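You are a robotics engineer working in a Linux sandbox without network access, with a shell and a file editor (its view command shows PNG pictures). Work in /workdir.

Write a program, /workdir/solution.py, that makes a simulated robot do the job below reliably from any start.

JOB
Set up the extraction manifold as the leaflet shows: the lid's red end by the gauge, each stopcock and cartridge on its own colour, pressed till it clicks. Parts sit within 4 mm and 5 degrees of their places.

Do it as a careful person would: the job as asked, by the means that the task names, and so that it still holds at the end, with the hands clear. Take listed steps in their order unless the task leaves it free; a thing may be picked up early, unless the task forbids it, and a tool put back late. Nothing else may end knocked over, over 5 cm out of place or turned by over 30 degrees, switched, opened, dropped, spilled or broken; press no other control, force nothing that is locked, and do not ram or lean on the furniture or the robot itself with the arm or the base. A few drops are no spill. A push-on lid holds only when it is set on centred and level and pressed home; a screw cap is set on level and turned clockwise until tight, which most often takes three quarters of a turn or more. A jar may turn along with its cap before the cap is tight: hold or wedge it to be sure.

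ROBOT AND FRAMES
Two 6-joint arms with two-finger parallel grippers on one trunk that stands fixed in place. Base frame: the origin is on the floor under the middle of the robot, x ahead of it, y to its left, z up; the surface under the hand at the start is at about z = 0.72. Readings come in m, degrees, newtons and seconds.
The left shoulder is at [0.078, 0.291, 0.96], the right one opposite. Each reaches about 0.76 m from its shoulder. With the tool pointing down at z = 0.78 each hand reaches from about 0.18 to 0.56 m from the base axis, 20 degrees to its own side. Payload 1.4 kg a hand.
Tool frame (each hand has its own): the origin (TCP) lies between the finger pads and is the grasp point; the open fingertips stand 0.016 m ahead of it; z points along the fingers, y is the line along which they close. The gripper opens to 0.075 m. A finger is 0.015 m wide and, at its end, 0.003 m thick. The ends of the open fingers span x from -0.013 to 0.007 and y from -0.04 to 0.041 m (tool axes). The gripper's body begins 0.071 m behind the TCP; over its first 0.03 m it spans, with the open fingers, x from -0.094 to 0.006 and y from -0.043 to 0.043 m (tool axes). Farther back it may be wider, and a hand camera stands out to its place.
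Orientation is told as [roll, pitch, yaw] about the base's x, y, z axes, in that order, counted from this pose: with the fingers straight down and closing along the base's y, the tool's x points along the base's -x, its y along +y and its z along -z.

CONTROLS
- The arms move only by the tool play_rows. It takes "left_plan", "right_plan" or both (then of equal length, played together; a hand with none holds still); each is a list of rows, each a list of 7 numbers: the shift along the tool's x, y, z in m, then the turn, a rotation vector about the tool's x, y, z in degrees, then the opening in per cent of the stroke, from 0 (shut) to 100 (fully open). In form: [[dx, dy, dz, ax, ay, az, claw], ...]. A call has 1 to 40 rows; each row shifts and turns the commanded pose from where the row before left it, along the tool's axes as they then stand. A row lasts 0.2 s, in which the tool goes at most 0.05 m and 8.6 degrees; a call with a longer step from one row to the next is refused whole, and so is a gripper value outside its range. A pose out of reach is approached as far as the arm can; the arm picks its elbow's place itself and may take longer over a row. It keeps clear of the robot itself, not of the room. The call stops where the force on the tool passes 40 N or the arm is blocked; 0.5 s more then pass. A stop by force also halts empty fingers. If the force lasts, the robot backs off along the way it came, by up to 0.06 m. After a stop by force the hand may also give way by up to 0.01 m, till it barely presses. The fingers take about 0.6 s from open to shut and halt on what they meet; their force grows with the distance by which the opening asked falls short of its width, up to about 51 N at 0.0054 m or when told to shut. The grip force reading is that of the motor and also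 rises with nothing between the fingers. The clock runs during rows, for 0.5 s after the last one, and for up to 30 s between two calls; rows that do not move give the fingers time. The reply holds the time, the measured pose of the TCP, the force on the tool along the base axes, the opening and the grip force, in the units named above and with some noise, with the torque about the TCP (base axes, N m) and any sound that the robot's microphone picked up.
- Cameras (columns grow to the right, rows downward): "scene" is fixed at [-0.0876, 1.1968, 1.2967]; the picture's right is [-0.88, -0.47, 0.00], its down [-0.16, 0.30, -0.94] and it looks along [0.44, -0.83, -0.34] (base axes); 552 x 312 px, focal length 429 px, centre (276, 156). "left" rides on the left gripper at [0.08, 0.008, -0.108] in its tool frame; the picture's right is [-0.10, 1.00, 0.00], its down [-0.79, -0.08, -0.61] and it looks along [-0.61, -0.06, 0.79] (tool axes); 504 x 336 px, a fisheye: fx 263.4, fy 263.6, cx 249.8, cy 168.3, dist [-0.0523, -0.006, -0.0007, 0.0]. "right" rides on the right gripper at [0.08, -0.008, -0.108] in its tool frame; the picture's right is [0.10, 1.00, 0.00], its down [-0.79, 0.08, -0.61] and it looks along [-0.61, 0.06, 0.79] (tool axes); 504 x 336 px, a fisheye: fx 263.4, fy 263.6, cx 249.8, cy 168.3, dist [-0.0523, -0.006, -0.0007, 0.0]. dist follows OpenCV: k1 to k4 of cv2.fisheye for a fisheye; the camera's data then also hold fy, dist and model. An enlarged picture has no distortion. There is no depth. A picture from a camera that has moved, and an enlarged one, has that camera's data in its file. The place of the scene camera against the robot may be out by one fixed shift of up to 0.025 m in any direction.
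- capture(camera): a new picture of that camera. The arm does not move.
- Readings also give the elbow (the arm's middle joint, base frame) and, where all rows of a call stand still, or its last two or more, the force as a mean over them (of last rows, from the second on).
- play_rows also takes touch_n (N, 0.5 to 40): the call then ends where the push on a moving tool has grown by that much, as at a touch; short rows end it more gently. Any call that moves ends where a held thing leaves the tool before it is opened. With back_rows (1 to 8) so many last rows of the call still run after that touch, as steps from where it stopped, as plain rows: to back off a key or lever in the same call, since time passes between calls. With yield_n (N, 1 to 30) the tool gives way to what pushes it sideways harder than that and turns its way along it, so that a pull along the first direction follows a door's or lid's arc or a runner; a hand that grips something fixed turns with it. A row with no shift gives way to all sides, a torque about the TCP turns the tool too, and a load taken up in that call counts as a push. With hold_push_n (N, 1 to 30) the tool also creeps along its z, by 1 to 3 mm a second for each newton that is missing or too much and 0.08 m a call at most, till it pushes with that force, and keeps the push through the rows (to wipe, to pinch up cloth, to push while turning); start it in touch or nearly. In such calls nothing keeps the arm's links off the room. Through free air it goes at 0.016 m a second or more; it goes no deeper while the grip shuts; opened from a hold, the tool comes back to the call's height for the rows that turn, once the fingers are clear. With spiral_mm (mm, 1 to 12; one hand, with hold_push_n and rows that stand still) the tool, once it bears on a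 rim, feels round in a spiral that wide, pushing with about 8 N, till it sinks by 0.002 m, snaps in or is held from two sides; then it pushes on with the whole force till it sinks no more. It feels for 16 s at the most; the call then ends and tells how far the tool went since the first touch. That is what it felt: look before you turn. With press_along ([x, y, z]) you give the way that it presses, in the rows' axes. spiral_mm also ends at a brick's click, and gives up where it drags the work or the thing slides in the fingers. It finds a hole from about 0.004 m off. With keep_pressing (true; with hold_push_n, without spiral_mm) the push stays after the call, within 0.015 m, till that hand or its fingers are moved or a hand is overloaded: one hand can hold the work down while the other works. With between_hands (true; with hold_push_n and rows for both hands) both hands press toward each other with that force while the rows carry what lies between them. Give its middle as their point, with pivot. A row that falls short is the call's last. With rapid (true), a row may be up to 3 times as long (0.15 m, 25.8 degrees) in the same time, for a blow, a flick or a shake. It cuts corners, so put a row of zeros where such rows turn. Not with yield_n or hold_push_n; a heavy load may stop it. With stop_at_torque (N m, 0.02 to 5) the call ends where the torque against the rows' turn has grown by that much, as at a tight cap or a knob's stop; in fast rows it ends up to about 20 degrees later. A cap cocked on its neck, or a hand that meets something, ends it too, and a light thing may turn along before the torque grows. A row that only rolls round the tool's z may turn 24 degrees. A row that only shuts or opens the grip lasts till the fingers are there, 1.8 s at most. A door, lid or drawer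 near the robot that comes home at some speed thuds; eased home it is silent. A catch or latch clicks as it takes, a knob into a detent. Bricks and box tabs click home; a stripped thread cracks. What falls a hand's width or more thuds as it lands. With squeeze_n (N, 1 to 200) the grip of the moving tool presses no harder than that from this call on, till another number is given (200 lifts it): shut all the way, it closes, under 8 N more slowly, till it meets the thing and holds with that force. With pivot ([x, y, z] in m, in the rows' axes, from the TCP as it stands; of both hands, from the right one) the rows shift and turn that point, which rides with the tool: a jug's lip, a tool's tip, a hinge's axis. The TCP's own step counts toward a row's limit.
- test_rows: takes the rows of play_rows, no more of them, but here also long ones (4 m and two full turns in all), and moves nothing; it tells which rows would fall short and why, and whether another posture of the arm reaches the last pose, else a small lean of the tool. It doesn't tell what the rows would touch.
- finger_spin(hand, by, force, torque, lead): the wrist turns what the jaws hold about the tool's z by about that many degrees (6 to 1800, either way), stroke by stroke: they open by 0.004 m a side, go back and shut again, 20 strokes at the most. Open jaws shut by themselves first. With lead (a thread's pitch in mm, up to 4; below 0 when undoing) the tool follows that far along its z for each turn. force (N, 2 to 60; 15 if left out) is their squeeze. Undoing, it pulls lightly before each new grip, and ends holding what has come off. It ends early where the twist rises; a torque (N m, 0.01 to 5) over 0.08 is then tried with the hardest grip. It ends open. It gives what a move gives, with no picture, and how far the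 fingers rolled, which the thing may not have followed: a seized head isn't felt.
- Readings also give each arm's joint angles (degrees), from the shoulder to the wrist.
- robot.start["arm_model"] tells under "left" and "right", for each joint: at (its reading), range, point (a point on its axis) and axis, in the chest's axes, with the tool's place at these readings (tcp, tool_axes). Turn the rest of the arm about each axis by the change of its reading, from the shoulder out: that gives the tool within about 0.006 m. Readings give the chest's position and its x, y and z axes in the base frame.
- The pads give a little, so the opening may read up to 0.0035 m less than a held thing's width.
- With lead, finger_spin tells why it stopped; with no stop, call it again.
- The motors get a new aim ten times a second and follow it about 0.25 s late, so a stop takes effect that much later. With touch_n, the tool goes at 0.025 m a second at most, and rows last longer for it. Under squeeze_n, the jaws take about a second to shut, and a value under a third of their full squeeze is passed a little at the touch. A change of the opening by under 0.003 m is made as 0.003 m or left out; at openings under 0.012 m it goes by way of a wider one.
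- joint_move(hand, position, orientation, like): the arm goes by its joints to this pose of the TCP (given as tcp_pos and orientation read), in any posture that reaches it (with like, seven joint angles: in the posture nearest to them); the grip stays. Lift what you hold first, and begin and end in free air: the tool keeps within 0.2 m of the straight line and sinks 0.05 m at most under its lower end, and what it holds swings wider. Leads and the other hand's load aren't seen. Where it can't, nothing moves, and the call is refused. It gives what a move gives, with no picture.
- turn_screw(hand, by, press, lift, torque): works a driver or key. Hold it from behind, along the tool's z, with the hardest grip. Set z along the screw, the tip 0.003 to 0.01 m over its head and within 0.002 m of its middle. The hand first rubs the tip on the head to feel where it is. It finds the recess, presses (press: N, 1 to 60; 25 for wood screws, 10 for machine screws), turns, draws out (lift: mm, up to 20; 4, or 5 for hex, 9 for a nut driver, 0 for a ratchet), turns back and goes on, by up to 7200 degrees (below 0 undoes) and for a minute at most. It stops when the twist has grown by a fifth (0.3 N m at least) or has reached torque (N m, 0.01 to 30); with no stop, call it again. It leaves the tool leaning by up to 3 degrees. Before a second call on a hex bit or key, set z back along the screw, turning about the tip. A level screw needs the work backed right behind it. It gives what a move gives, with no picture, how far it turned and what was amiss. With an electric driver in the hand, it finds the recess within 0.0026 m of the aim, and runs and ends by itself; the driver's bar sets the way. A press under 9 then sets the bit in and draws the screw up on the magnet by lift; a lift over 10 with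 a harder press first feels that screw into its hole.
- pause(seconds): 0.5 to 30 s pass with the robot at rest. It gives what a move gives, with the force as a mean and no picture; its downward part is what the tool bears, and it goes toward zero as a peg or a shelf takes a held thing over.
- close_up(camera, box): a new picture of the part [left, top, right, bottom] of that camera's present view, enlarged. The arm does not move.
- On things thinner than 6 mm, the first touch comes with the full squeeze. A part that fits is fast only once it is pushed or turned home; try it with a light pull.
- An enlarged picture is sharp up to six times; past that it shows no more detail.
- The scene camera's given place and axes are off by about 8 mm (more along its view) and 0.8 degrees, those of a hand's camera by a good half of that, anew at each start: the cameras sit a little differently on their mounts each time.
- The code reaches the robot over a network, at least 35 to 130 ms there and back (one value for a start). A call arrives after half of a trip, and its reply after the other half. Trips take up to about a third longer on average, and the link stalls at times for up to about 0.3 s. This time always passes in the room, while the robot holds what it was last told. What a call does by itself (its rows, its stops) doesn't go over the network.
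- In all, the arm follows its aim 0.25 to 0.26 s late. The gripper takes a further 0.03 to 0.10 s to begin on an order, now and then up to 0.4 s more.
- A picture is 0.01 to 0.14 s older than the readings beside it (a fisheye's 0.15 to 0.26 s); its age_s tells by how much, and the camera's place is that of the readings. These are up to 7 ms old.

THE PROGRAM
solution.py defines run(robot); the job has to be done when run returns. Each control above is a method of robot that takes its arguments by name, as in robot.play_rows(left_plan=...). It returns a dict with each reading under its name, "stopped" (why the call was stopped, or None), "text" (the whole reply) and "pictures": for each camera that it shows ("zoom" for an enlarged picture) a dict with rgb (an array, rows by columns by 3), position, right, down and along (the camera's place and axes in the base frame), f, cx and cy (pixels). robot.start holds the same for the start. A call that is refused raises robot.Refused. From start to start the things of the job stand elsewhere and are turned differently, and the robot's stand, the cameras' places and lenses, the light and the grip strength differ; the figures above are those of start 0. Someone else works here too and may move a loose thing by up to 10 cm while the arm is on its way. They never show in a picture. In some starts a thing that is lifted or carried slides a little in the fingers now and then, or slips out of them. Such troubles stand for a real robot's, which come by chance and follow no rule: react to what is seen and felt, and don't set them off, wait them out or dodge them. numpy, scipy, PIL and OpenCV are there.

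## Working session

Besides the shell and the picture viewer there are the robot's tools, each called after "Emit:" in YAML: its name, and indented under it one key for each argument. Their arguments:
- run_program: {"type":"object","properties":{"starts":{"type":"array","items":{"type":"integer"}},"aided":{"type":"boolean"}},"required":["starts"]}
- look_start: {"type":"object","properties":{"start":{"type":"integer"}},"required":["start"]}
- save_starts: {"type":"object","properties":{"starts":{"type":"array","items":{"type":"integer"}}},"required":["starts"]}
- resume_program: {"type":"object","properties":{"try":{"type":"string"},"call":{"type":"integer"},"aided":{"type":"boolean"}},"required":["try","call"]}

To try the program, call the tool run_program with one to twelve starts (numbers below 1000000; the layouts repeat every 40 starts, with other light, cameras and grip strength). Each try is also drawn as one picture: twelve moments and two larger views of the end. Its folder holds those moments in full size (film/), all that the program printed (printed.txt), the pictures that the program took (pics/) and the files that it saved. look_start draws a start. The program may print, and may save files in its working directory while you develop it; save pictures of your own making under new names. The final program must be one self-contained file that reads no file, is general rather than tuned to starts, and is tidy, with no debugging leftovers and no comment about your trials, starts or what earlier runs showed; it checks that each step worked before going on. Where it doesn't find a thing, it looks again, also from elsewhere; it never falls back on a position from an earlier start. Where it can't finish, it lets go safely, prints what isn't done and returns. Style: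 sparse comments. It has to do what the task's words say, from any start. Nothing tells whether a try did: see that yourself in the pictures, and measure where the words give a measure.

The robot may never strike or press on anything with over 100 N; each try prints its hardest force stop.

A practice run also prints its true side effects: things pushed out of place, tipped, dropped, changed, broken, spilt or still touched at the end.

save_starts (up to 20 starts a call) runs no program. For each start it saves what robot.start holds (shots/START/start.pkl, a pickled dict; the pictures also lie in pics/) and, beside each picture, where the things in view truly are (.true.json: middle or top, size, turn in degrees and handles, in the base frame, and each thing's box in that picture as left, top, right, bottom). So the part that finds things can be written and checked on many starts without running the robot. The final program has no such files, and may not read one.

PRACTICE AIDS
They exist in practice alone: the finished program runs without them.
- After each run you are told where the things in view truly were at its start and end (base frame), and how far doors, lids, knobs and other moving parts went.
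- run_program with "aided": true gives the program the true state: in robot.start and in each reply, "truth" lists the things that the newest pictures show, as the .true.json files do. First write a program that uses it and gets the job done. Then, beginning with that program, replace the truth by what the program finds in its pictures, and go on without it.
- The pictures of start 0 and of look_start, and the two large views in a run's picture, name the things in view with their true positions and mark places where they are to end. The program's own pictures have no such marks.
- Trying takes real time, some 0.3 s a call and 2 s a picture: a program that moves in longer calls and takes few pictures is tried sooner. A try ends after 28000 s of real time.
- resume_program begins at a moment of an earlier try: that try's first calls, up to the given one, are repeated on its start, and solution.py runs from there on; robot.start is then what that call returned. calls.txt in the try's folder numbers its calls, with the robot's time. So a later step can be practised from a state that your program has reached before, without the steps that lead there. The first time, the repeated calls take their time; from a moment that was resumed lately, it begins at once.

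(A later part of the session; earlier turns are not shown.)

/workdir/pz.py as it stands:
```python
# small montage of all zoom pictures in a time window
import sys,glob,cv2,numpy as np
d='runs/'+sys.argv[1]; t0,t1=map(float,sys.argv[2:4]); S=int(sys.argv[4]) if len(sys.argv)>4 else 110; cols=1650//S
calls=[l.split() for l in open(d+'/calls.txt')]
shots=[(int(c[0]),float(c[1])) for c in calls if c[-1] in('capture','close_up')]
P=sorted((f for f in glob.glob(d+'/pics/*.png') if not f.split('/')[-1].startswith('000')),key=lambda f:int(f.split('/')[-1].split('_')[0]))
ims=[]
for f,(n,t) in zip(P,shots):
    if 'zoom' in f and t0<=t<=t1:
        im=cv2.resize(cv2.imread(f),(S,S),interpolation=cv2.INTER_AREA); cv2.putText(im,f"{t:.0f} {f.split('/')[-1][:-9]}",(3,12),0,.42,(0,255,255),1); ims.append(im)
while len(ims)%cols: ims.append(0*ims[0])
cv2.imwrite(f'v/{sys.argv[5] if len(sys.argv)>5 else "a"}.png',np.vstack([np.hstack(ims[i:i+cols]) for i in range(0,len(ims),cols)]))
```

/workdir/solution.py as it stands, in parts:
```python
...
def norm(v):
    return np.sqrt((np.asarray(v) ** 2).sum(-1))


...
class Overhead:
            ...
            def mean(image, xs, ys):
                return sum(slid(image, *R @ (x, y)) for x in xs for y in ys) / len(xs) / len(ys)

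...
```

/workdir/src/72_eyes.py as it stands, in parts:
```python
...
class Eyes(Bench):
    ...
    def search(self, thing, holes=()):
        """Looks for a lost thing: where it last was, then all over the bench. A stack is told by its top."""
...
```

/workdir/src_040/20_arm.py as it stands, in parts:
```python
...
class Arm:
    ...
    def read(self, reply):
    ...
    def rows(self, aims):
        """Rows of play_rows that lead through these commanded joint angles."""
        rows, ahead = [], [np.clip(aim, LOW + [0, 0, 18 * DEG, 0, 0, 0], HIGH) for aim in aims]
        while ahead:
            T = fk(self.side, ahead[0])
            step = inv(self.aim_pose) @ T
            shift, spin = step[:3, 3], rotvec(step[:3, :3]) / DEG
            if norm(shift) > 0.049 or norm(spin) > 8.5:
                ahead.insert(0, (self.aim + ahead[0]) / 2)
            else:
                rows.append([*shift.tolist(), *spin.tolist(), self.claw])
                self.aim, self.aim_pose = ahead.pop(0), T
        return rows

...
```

View /workdir/v/ends.png

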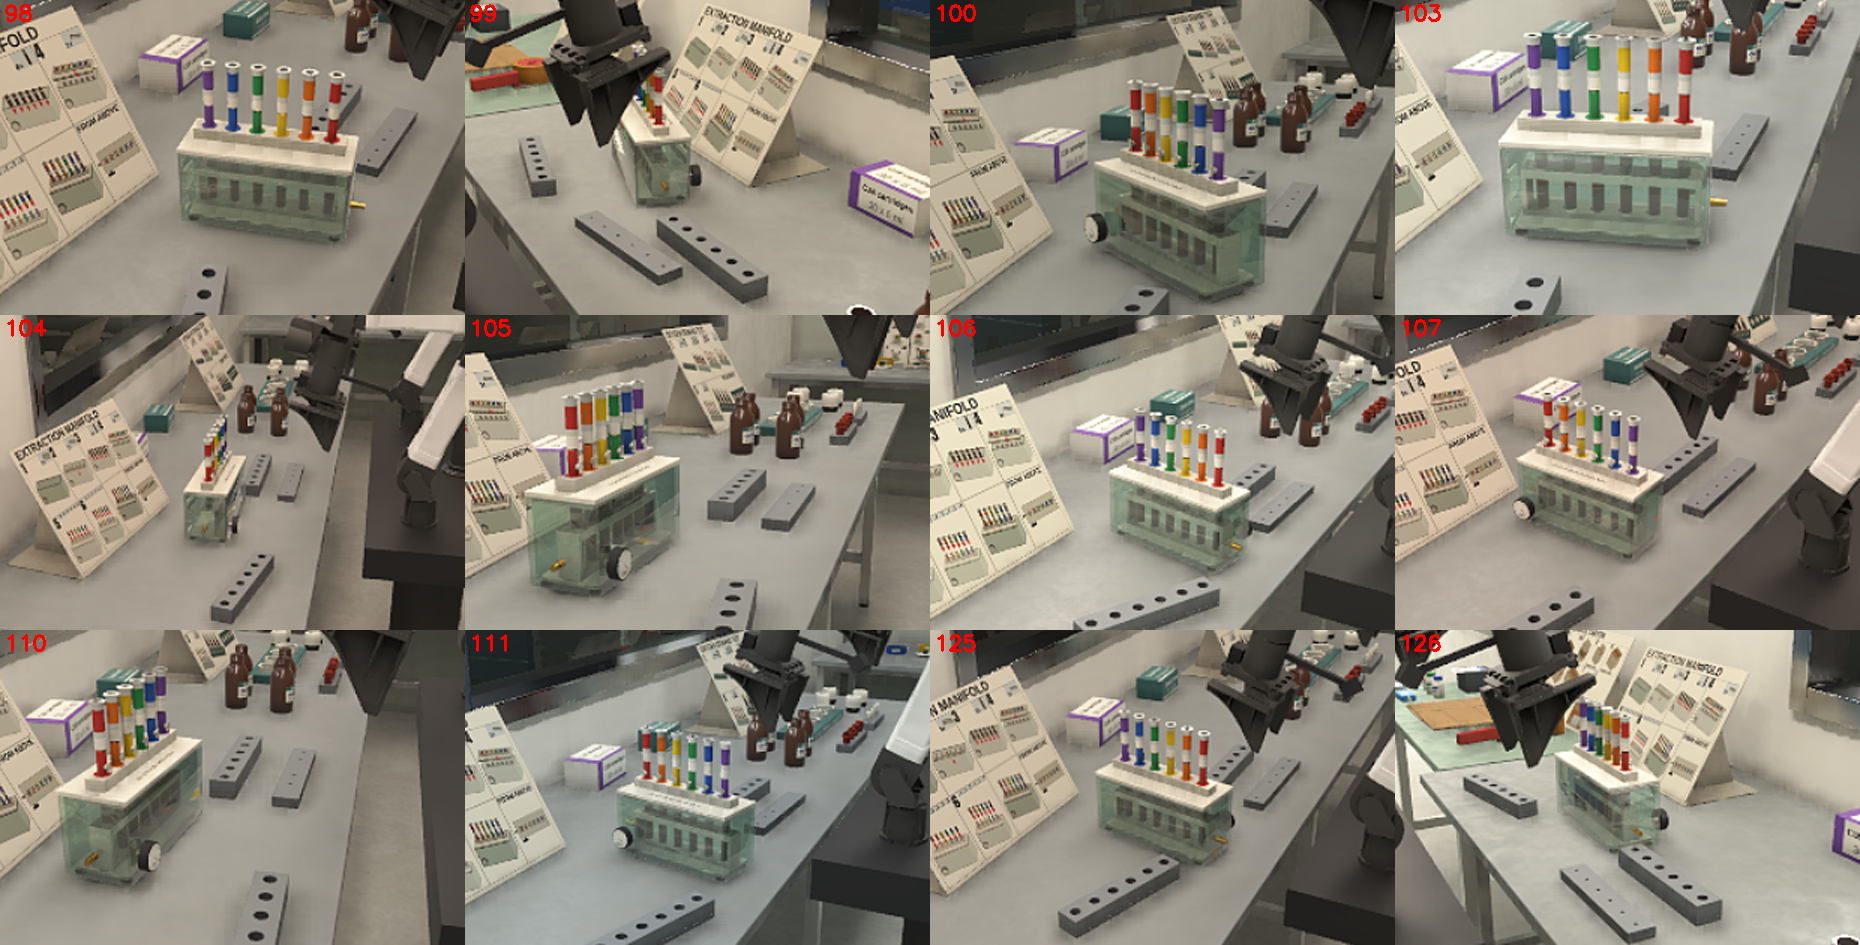

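View /workdir/v/a.png

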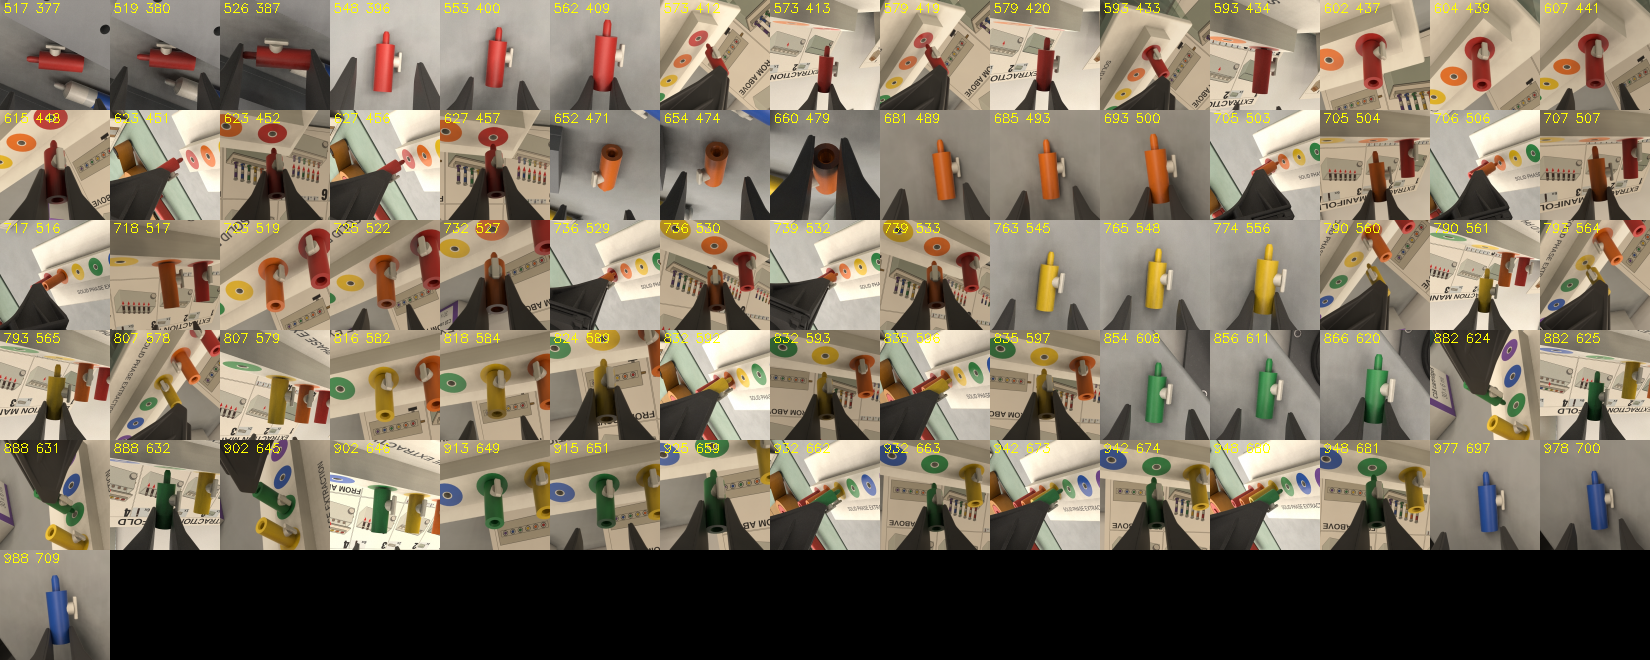

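View /workdir/v/b.png

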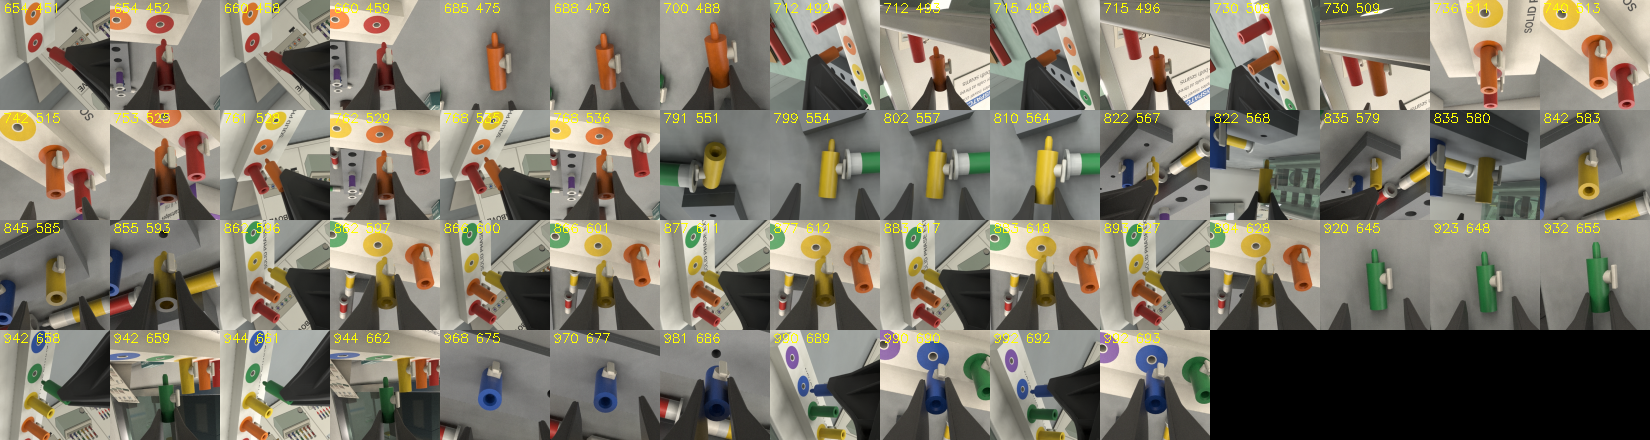

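```bash
cd /workdir && f(){ awk -v a=$2 -v b=$3 '$2>=a && $2<=b' runs/040_start$1/calls.txt | paste -sd';' | sed 's/ s / /g; s/play_rows/p/g'; echo; }; f 110 730 764; f 111 930 970; f 111 992 1015; f 110 706 719; python3 - <<'E'
import re,glob
for f in sorted(glob.glob('runs/03[0148]_*/log.txt')):
    L=open(f).read().splitlines()
    for i,l in enumerate(L):
        if 'SAYS heard: snap' in l:
            s=[x for x in L[:i] if '] seat' in x][-1]
            m=re.search(r'seat (\S+) lid (\S+)',s)
            if m and (float(m.group(2))!=0 or float(m.group(1))>=12):
                print(f[5:-8],s,'|',[x for x in L[:i] if '] leg' in x][-1][:70])
E
```

```text
478 730.6 p;479 732.2 p;480 732.2 close_up;481 735.9 p;482 736.0 close_up;483 736.1 close_up;484 738.9 p;485 739.0 close_up;486 739.1 close_up;487 741.3 p;488 743.1 p;489 744.6 p;490 746.0 p;491 747.5 p;492 748.9 p;493 750.1 p;494 751.6 p;495 754.6 p;496 763.1 p;497 763.2 close_up;498 763.4 capture

602 930.1 p;603 931.6 p;604 931.7 close_up;605 937.6 p;606 941.3 p;607 941.5 close_up;608 941.6 close_up;609 944.1 p;610 944.3 close_up;611 944.5 close_up;612 946.4 p;613 948.3 p;614 949.7 p;615 951.2 p;616 952.6 p;617 954.1 p;618 955.7 p;619 957.4 p;620 958.8 p;621 962.2 p;622 967.5 p;623 967.6 close_up;624 969.6 p;625 969.8 close_up

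639 992.0 p;640 992.1 close_up;641 992.3 close_up;642 994.1 p;643 995.7 p;644 997.2 p;645 998.6 p;646 1000.0 p;647 1001.5 p;648 1002.7 p;649 1004.4 p;650 1006.0 p;651 1009.7 p;652 1009.9 close_up;653 1010.1 capture;654 1011.8 p;655 1012.0 close_up;656 1013.3 p;657 1015.0 p

459 706.5 p;460 706.5 close_up;461 706.6 close_up;462 708.6 p;463 709.6 p;464 710.7 p;465 712.1 p;466 713.2 p;467 714.4 p;468 716.0 p;469 717.4 p;470 717.4 close_up;471 717.5 close_up

031_start53 [671] seat 10.81 lid -7.5 0 | [638] leg left 4.591 tilt 62 [ 9.8  -7.52 41.9 ] w0.013 to lid [0.63 0
031_start89 [702] seat 0.8363 lid -90 0 | [672] leg left 6.106 tilt 90 [10.  -0.  36.5] w0.013 to lid [ 0.51 -0.
034_start199 [1267] seat 12.38 lid -30 0 | [1246] leg right 6.025 tilt 70 [12.01 -1.58 40.38] w0.013 to lid [0.61
```

```bash
cd /workdir && for r in 034 038; do for d in runs/${r}_*; do echo -n "$d "; grep CHECKPOINT $d/log.txt | tail -1 | awk '{print $1,$(NF-6),$(NF-5),$(NF-4),$(NF-3),$(NF-2),$(NF-1),$NF}'; done; done; for r in 039 040; do for d in runs/${r}_*; do echo "$d $(tail -1 $d/calls.txt | cut -d' ' -f1,2) first $(stat -c %y $d/solution.py | cut -c12-19) last $(stat -c %y $d/film.png | cut -c12-19)"; done; done; stat -c '%y %n' final_039.py final_040.py
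```

```text
runs/034_start128 [1651] cartridge call 1024 cpu 130 wall 3485
runs/034_start199 [2226] cartridge call 1465 cpu 183 wall 4418
runs/034_start59 [1670] cartridge call 1024 cpu 121 wall 3600
runs/034_start60 [1613] cartridge call 1009 cpu 120 wall 3442
runs/034_start63 [1906] cartridge call 1151 cpu 164 wall 3910
runs/034_start64 [1531] cartridge call 983 cpu 117 wall 3261
runs/034_start65 [2027] cartridge call 1245 cpu 182 wall 4170
runs/034_start66 [1405] cartridge call 938 cpu 110 wall 3094
runs/034_start67 [1538] cartridge call 1036 cpu 122 wall 3230
runs/034_start70 [2021] cartridge call 1250 cpu 164 wall 4325
runs/034_start71 [1566] cartridge call 1086 cpu 117 wall 3855
runs/034_start82 [1361] cartridge call 885 cpu 109 wall 3224
runs/038_start142 runs/038_start199 runs/038_start348 runs/038_start349 runs/039_start116 1118 1653.0 first 13:23:28 last 00:00:00
runs/039_start73 1063 1729.7 first 13:22:30 last 00:00:00
runs/039_start74 1098 1764.2 first 13:22:31 last 00:00:00
runs/039_start75 1069 1741.5 first 13:22:33 last 00:00:00
runs/039_start77 1110 1798.9 first 13:22:53 last 00:00:00
runs/039_start78 1110 1714.9 first 13:22:55 last 00:00:00
runs/039_start92 912 1375.2 first 13:22:54 last 00:00:00
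runs/039_start93 1094 1911.4 first 13:22:30 last 00:00:00
runs/039_start94 1244 2067.3 first 13:23:23 last 00:00:00
runs/039_start95 948 1567.1 first 13:23:25 last 00:00:00
runs/039_start96 1023 1663.9 first 13:23:23 last 00:00:00
runs/039_start97 1251 1985.2 first 13:22:58 last 00:00:00
runs/040_start100 986 1622.8 first 14:45:14 last 00:00:00
runs/040_start103 1239 2024.7 first 14:44:08 last 00:00:00
runs/040_start104 988 1526.5 first 14:44:08 last 00:00:00
runs/040_start105 1470 2250.8 first 14:44:08 last 00:00:00
runs/040_start106 863 1388.6 first 14:44:39 last 00:00:00
runs/040_start107 974 1459.7 first 14:44:37 last 00:00:00
runs/040_start110 1103 1759.8 first 14:45:09 last 00:00:00
runs/040_start111 925 1489.7 first 14:45:12 last 00:00:00
runs/040_start125 1028 1548.0 first 14:45:07 last 00:00:00
runs/040_start126 985 1631.1 first 14:44:39 last 00:00:00
runs/040_start98 948 1583.2 first 14:44:38 last 00:00:00
runs/040_start99 1059 1779.0 first 14:44:08 last 00:00:00
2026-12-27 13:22:10.071135404 +0000 final_039.py
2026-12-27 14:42:39.546257452 +0000 final_040.py
grep: runs/038_start142/log.txt: No such file or directory
grep: runs/038_start199/log.txt: No such file or directory
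grep: runs/038_start348/log.txt: No such file or directory
grep: runs/038_start349/log.txt: No such file or directory
```

```bash
cd /workdir && for d in runs/038_* runs/035_start141; do echo "$d $(tail -1 $d/calls.txt | cut -d' ' -f1,2) $(stat -c %y $d/solution.py | cut -c12-19) $(stat -c %z $d/film.png | cut -c12-19)"; done; for d in runs/040_* runs/039_*; do echo "$d $(tail -1 $d/calls.txt | cut -d' ' -f1,2) $(stat -c %z $d/film.png | cut -c12-19) $(stat -c %z $d/printed.txt | cut -c12-19)"; done; ls -lt --time-style=full-iso *.py v | awk '{print $7,$9}' | cut -c1-8,19- | head -24 | paste -sd' '
```

```text
runs/038_start142 77 143.2 13:18:06 13:21:50
runs/038_start199 75 150.7 13:18:06 13:21:51
runs/038_start348 79 137.7 13:18:06 13:21:52
runs/038_start349 66 120.1 13:18:06 13:21:27
runs/035_start141 1180 1853.9 11:06:07 12:03:33
runs/040_start100 986 1622.8 15:31:35 15:30:39
runs/040_start103 1239 2024.7 15:40:19 15:39:17
runs/040_start104 988 1526.5 15:29:35 15:28:31
runs/040_start105 1470 2250.8 15:42:37 15:41:26
runs/040_start106 863 1388.6 15:27:10 15:26:16
runs/040_start107 974 1459.7 15:27:38 15:26:50
runs/040_start110 1103 1759.8 15:33:27 15:32:23
runs/040_start111 925 1489.7 15:27:24 15:26:35
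runs/040_start125 1028 1548.0 15:29:49 15:28:55
runs/040_start126 985 1631.1 15:32:10 15:31:17
runs/040_start98 948 1583.2 15:29:15 15:28:20
runs/040_start99 1059 1779.0 15:31:35 15:30:29
runs/039_start116 1118 1653.0 14:06:12 14:05:06
runs/039_start73 1063 1729.7 14:08:38 14:07:35
runs/039_start74 1098 1764.2 14:09:46 14:08:39
runs/039_start75 1069 1741.5 14:08:46 14:07:30
runs/039_start77 1110 1798.9 14:07:54 14:06:36
runs/039_start78 1110 1714.9 14:08:09 14:06:59
runs/039_start92 912 1375.2 14:00:37 13:59:28
runs/039_start93 1094 1911.4 14:12:51 14:11:33
runs/039_start94 1244 2067.3 14:15:20 14:13:59
runs/039_start95 948 1567.1 14:03:51 14:02:42
runs/039_start96 1023 1663.9 14:06:39 14:05:29
runs/039_start97 1251 1985.2 14:15:01 14:13:31
14:42:39 t153.py 14:42:39 final_040.py 14:42:39 solution.py 14:42:39 e148.py 14:41:49 e147.py 14:41:36 t152.py 14:20:44 t151.py 14:20:19 t150.py 14:16:27 pz.py 13:22:10 final_039.py 13:16:04 cand.py 13:16:03 e146.py 13:14:23 t147.py 13:13:16 t146.py 13:12:21 t145.py 13:10:29 e145.py 13:09:01 t144.py 13:09:01 e144.py 13:08:04 pw.py 13:02:54 t143.py 13:02:54 e143.py 12:58:20 t142.py 12:57:24 t141.py 12:56:38 t140.py
```

```bash
cd /workdir && python3 - <<'E'
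import numpy as np
D={98:((.453,.259,13),(.459,.271),(.46,.273),[(.373,.249),(.544,.291),(.51,.283),(.476,.274),(.441,.266),(.409,.258)]),
99:((.56,.138,76),(.55,.152),(.551,.15),[(.528,.068),(.572,.236),(.564,.203),(.555,.169),(.546,.135),(.537,.101)]),
100:((.523,.148,150),(.508,.146),(.509,.143),[(.583,.101),(.554,.119),(.524,.137),(.493,.155),(.432,.19),(.463,.173)]),
103:((.406,.21,14),(.411,.223),(.413,.222),[(.325,.205),(.393,.22),(.359,.212),(.496,.243),(.428,.227),(.462,.234)]),
104:((.507,.095,-90),(.516,.087),(.517,.084),[(.517,.035),(.516,.175),(.517,.14),(.516,.104),(.517,.07),(.517,-.001)]),
105:((.59,.114,-94),(.6,.102),(.6,.104),[(.596,.016),(.606,.189),(.604,.155),(.601,.12),(.599,.084),(.598,.049)]),
106:((.462,.214,-10),(.473,.224),(.475,.224),[(.559,.21),(.386,.237),(.42,.232),(.455,.226),(.489,.222),(.524,.216)]),
107:((.508,.25,180),(.497,.24),(.498,.239),[(.584,.239),(.548,.24),(.513,.24),(.479,.241),(.443,.24),(.408,.242)]),
110:((.546,.123,-97),(.554,.112),(.556,.112),[(.544,.025),(.548,.06),(.561,.164),(.553,.095),(.557,.129),(.565,.199)]),
111:((.472,.24,168),(.459,.231),(.459,.233),[(.544,.214),(.51,.222),(.475,.229),(.441,.234),(.406,.241),(.373,.247)]),
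125:((.471,.17,-10),(.48,.178),(.482,.18),[(.566,.162),(.497,.174),(.531,.168),(.462,.18),(.428,.187),(.394,.194)]),
126:((.562,.094,91),(.551,.106),(.55,.104),[(.551,.089),(.55,.194),(.551,.159),(.551,.124),(.552,.053),(.551,.018)])}
def loc(t,p):
    a=np.radians(t[2]); return (np.array(p)-t[:2])@np.array([[np.cos(a),-np.sin(a)],[np.sin(a),np.cos(a)]])*1000
mid=np.mean([loc(t,l) for t,c,l,v in D.values()],0); print('opening middle',mid)
for s,(t,c,l,v) in D.items():
    V=loc(t,v)-loc(t,c); V=V[V[:,0].argsort()]-np.c_[(np.arange(6)-2.5)*35,np.zeros(6)]
    print(s,'carrier %.1f lid %.1f vials %.1f'%(np.linalg.norm(loc(t,c)-mid),np.linalg.norm(loc(t,l)-mid),np.linalg.norm(V,axis=1).max()))
E
python3 - <<'E'
import glob
for d in sorted(glob.glob('/workdir/runs/040_*')):
    C=[l.split() for l in open(d+'/calls.txt')]; t=[float(c[1]) for c in C if c[-1]=='capture' and float(c[1])>60]
    s=[a for a,b,c in zip(t,t[1:],t[2:]) if c-a<14 and b-a>1 and c-b>1]
    print(d[-8:],[round(x) for x in s])
E
python3 pz.py 040_start105 330 2300 66 a; head -12 solution.py; grep -n "open(\|pickle\|import os\|note" solution.py
```

```text
opening middle [10.03032506 11.09657872]
98 carrier 1.7 lid 1.0 vials 2.4
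99 carrier 2.3 lid 0.8 vials 1.3
100 carrier 2.7 lid 0.5 vials 1.5
103 carrier 2.1 lid 1.2 vials 3.4
104 carrier 2.9 lid 1.5 vials 1.1
105 carrier 1.3 lid 0.9 vials 2.5
106 carrier 1.1 lid 1.4 vials 2.3
107 carrier 1.5 lid 0.1 vials 2.5
110 carrier 1.8 lid 0.4 vials 1.2
111 carrier 0.9 lid 2.0 vials 2.2
125 carrier 3.0 lid 1.1 vials 1.3
126 carrier 2.2 lid 0.7 vials 1.6
start100 [472]
start103 [446, 1229, 1237, 1885, 1923, 1930]
start104 [61, 64, 68, 1448, 1453]
start105 [62, 65, 69, 76, 516, 525, 529, 1512, 1515, 1543, 1546, 1578, 1581, 1616, 1619, 1650, 1652, 1688, 1690, 1717, 1719, 1761, 1764, 1810, 1812, 1850, 1853]
start106 []
start107 [340, 372]
start110 [61, 73, 83, 419, 443, 451, 1353, 1355]
start111 [404, 457]
start125 [404, 407]
start126 [425]
_start98 [381, 415]
_start99 [351, 388, 1076]
"""Sets up the extraction manifold: carrier, vials, lid, stopcocks, cartridges."""
import math
import os
import re
from contextlib import suppress
from copy import copy
from dataclasses import dataclass, replace
from functools import cache, cached_property
from itertools import combinations, product

os.environ.setdefault("OPENBLAS_NUM_THREADS", "1")

3:import os
264:        """Takes note that hereabouts the tool is off by this much."""
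2310:        """Takes note of parts that have come to lie beside this one."""
```

View /workdir/v/a.png

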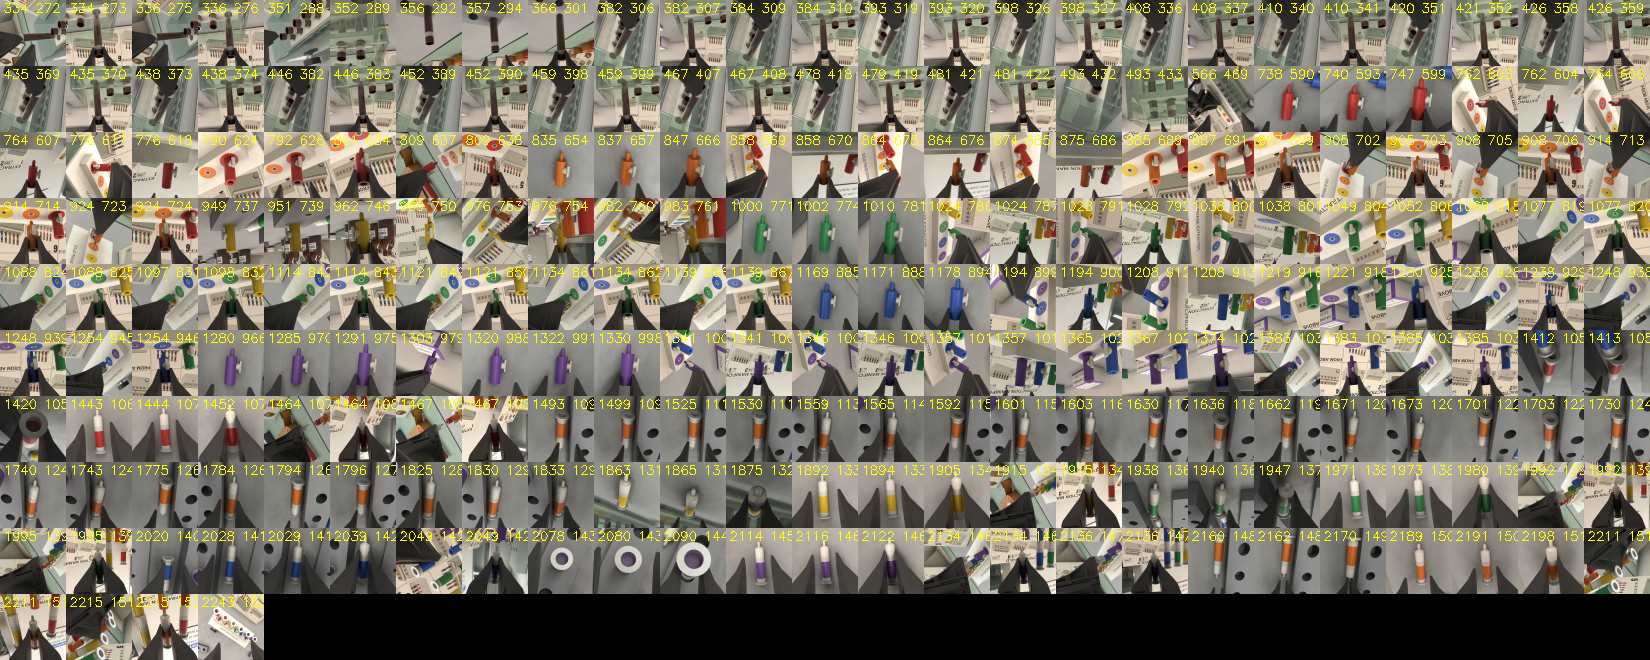

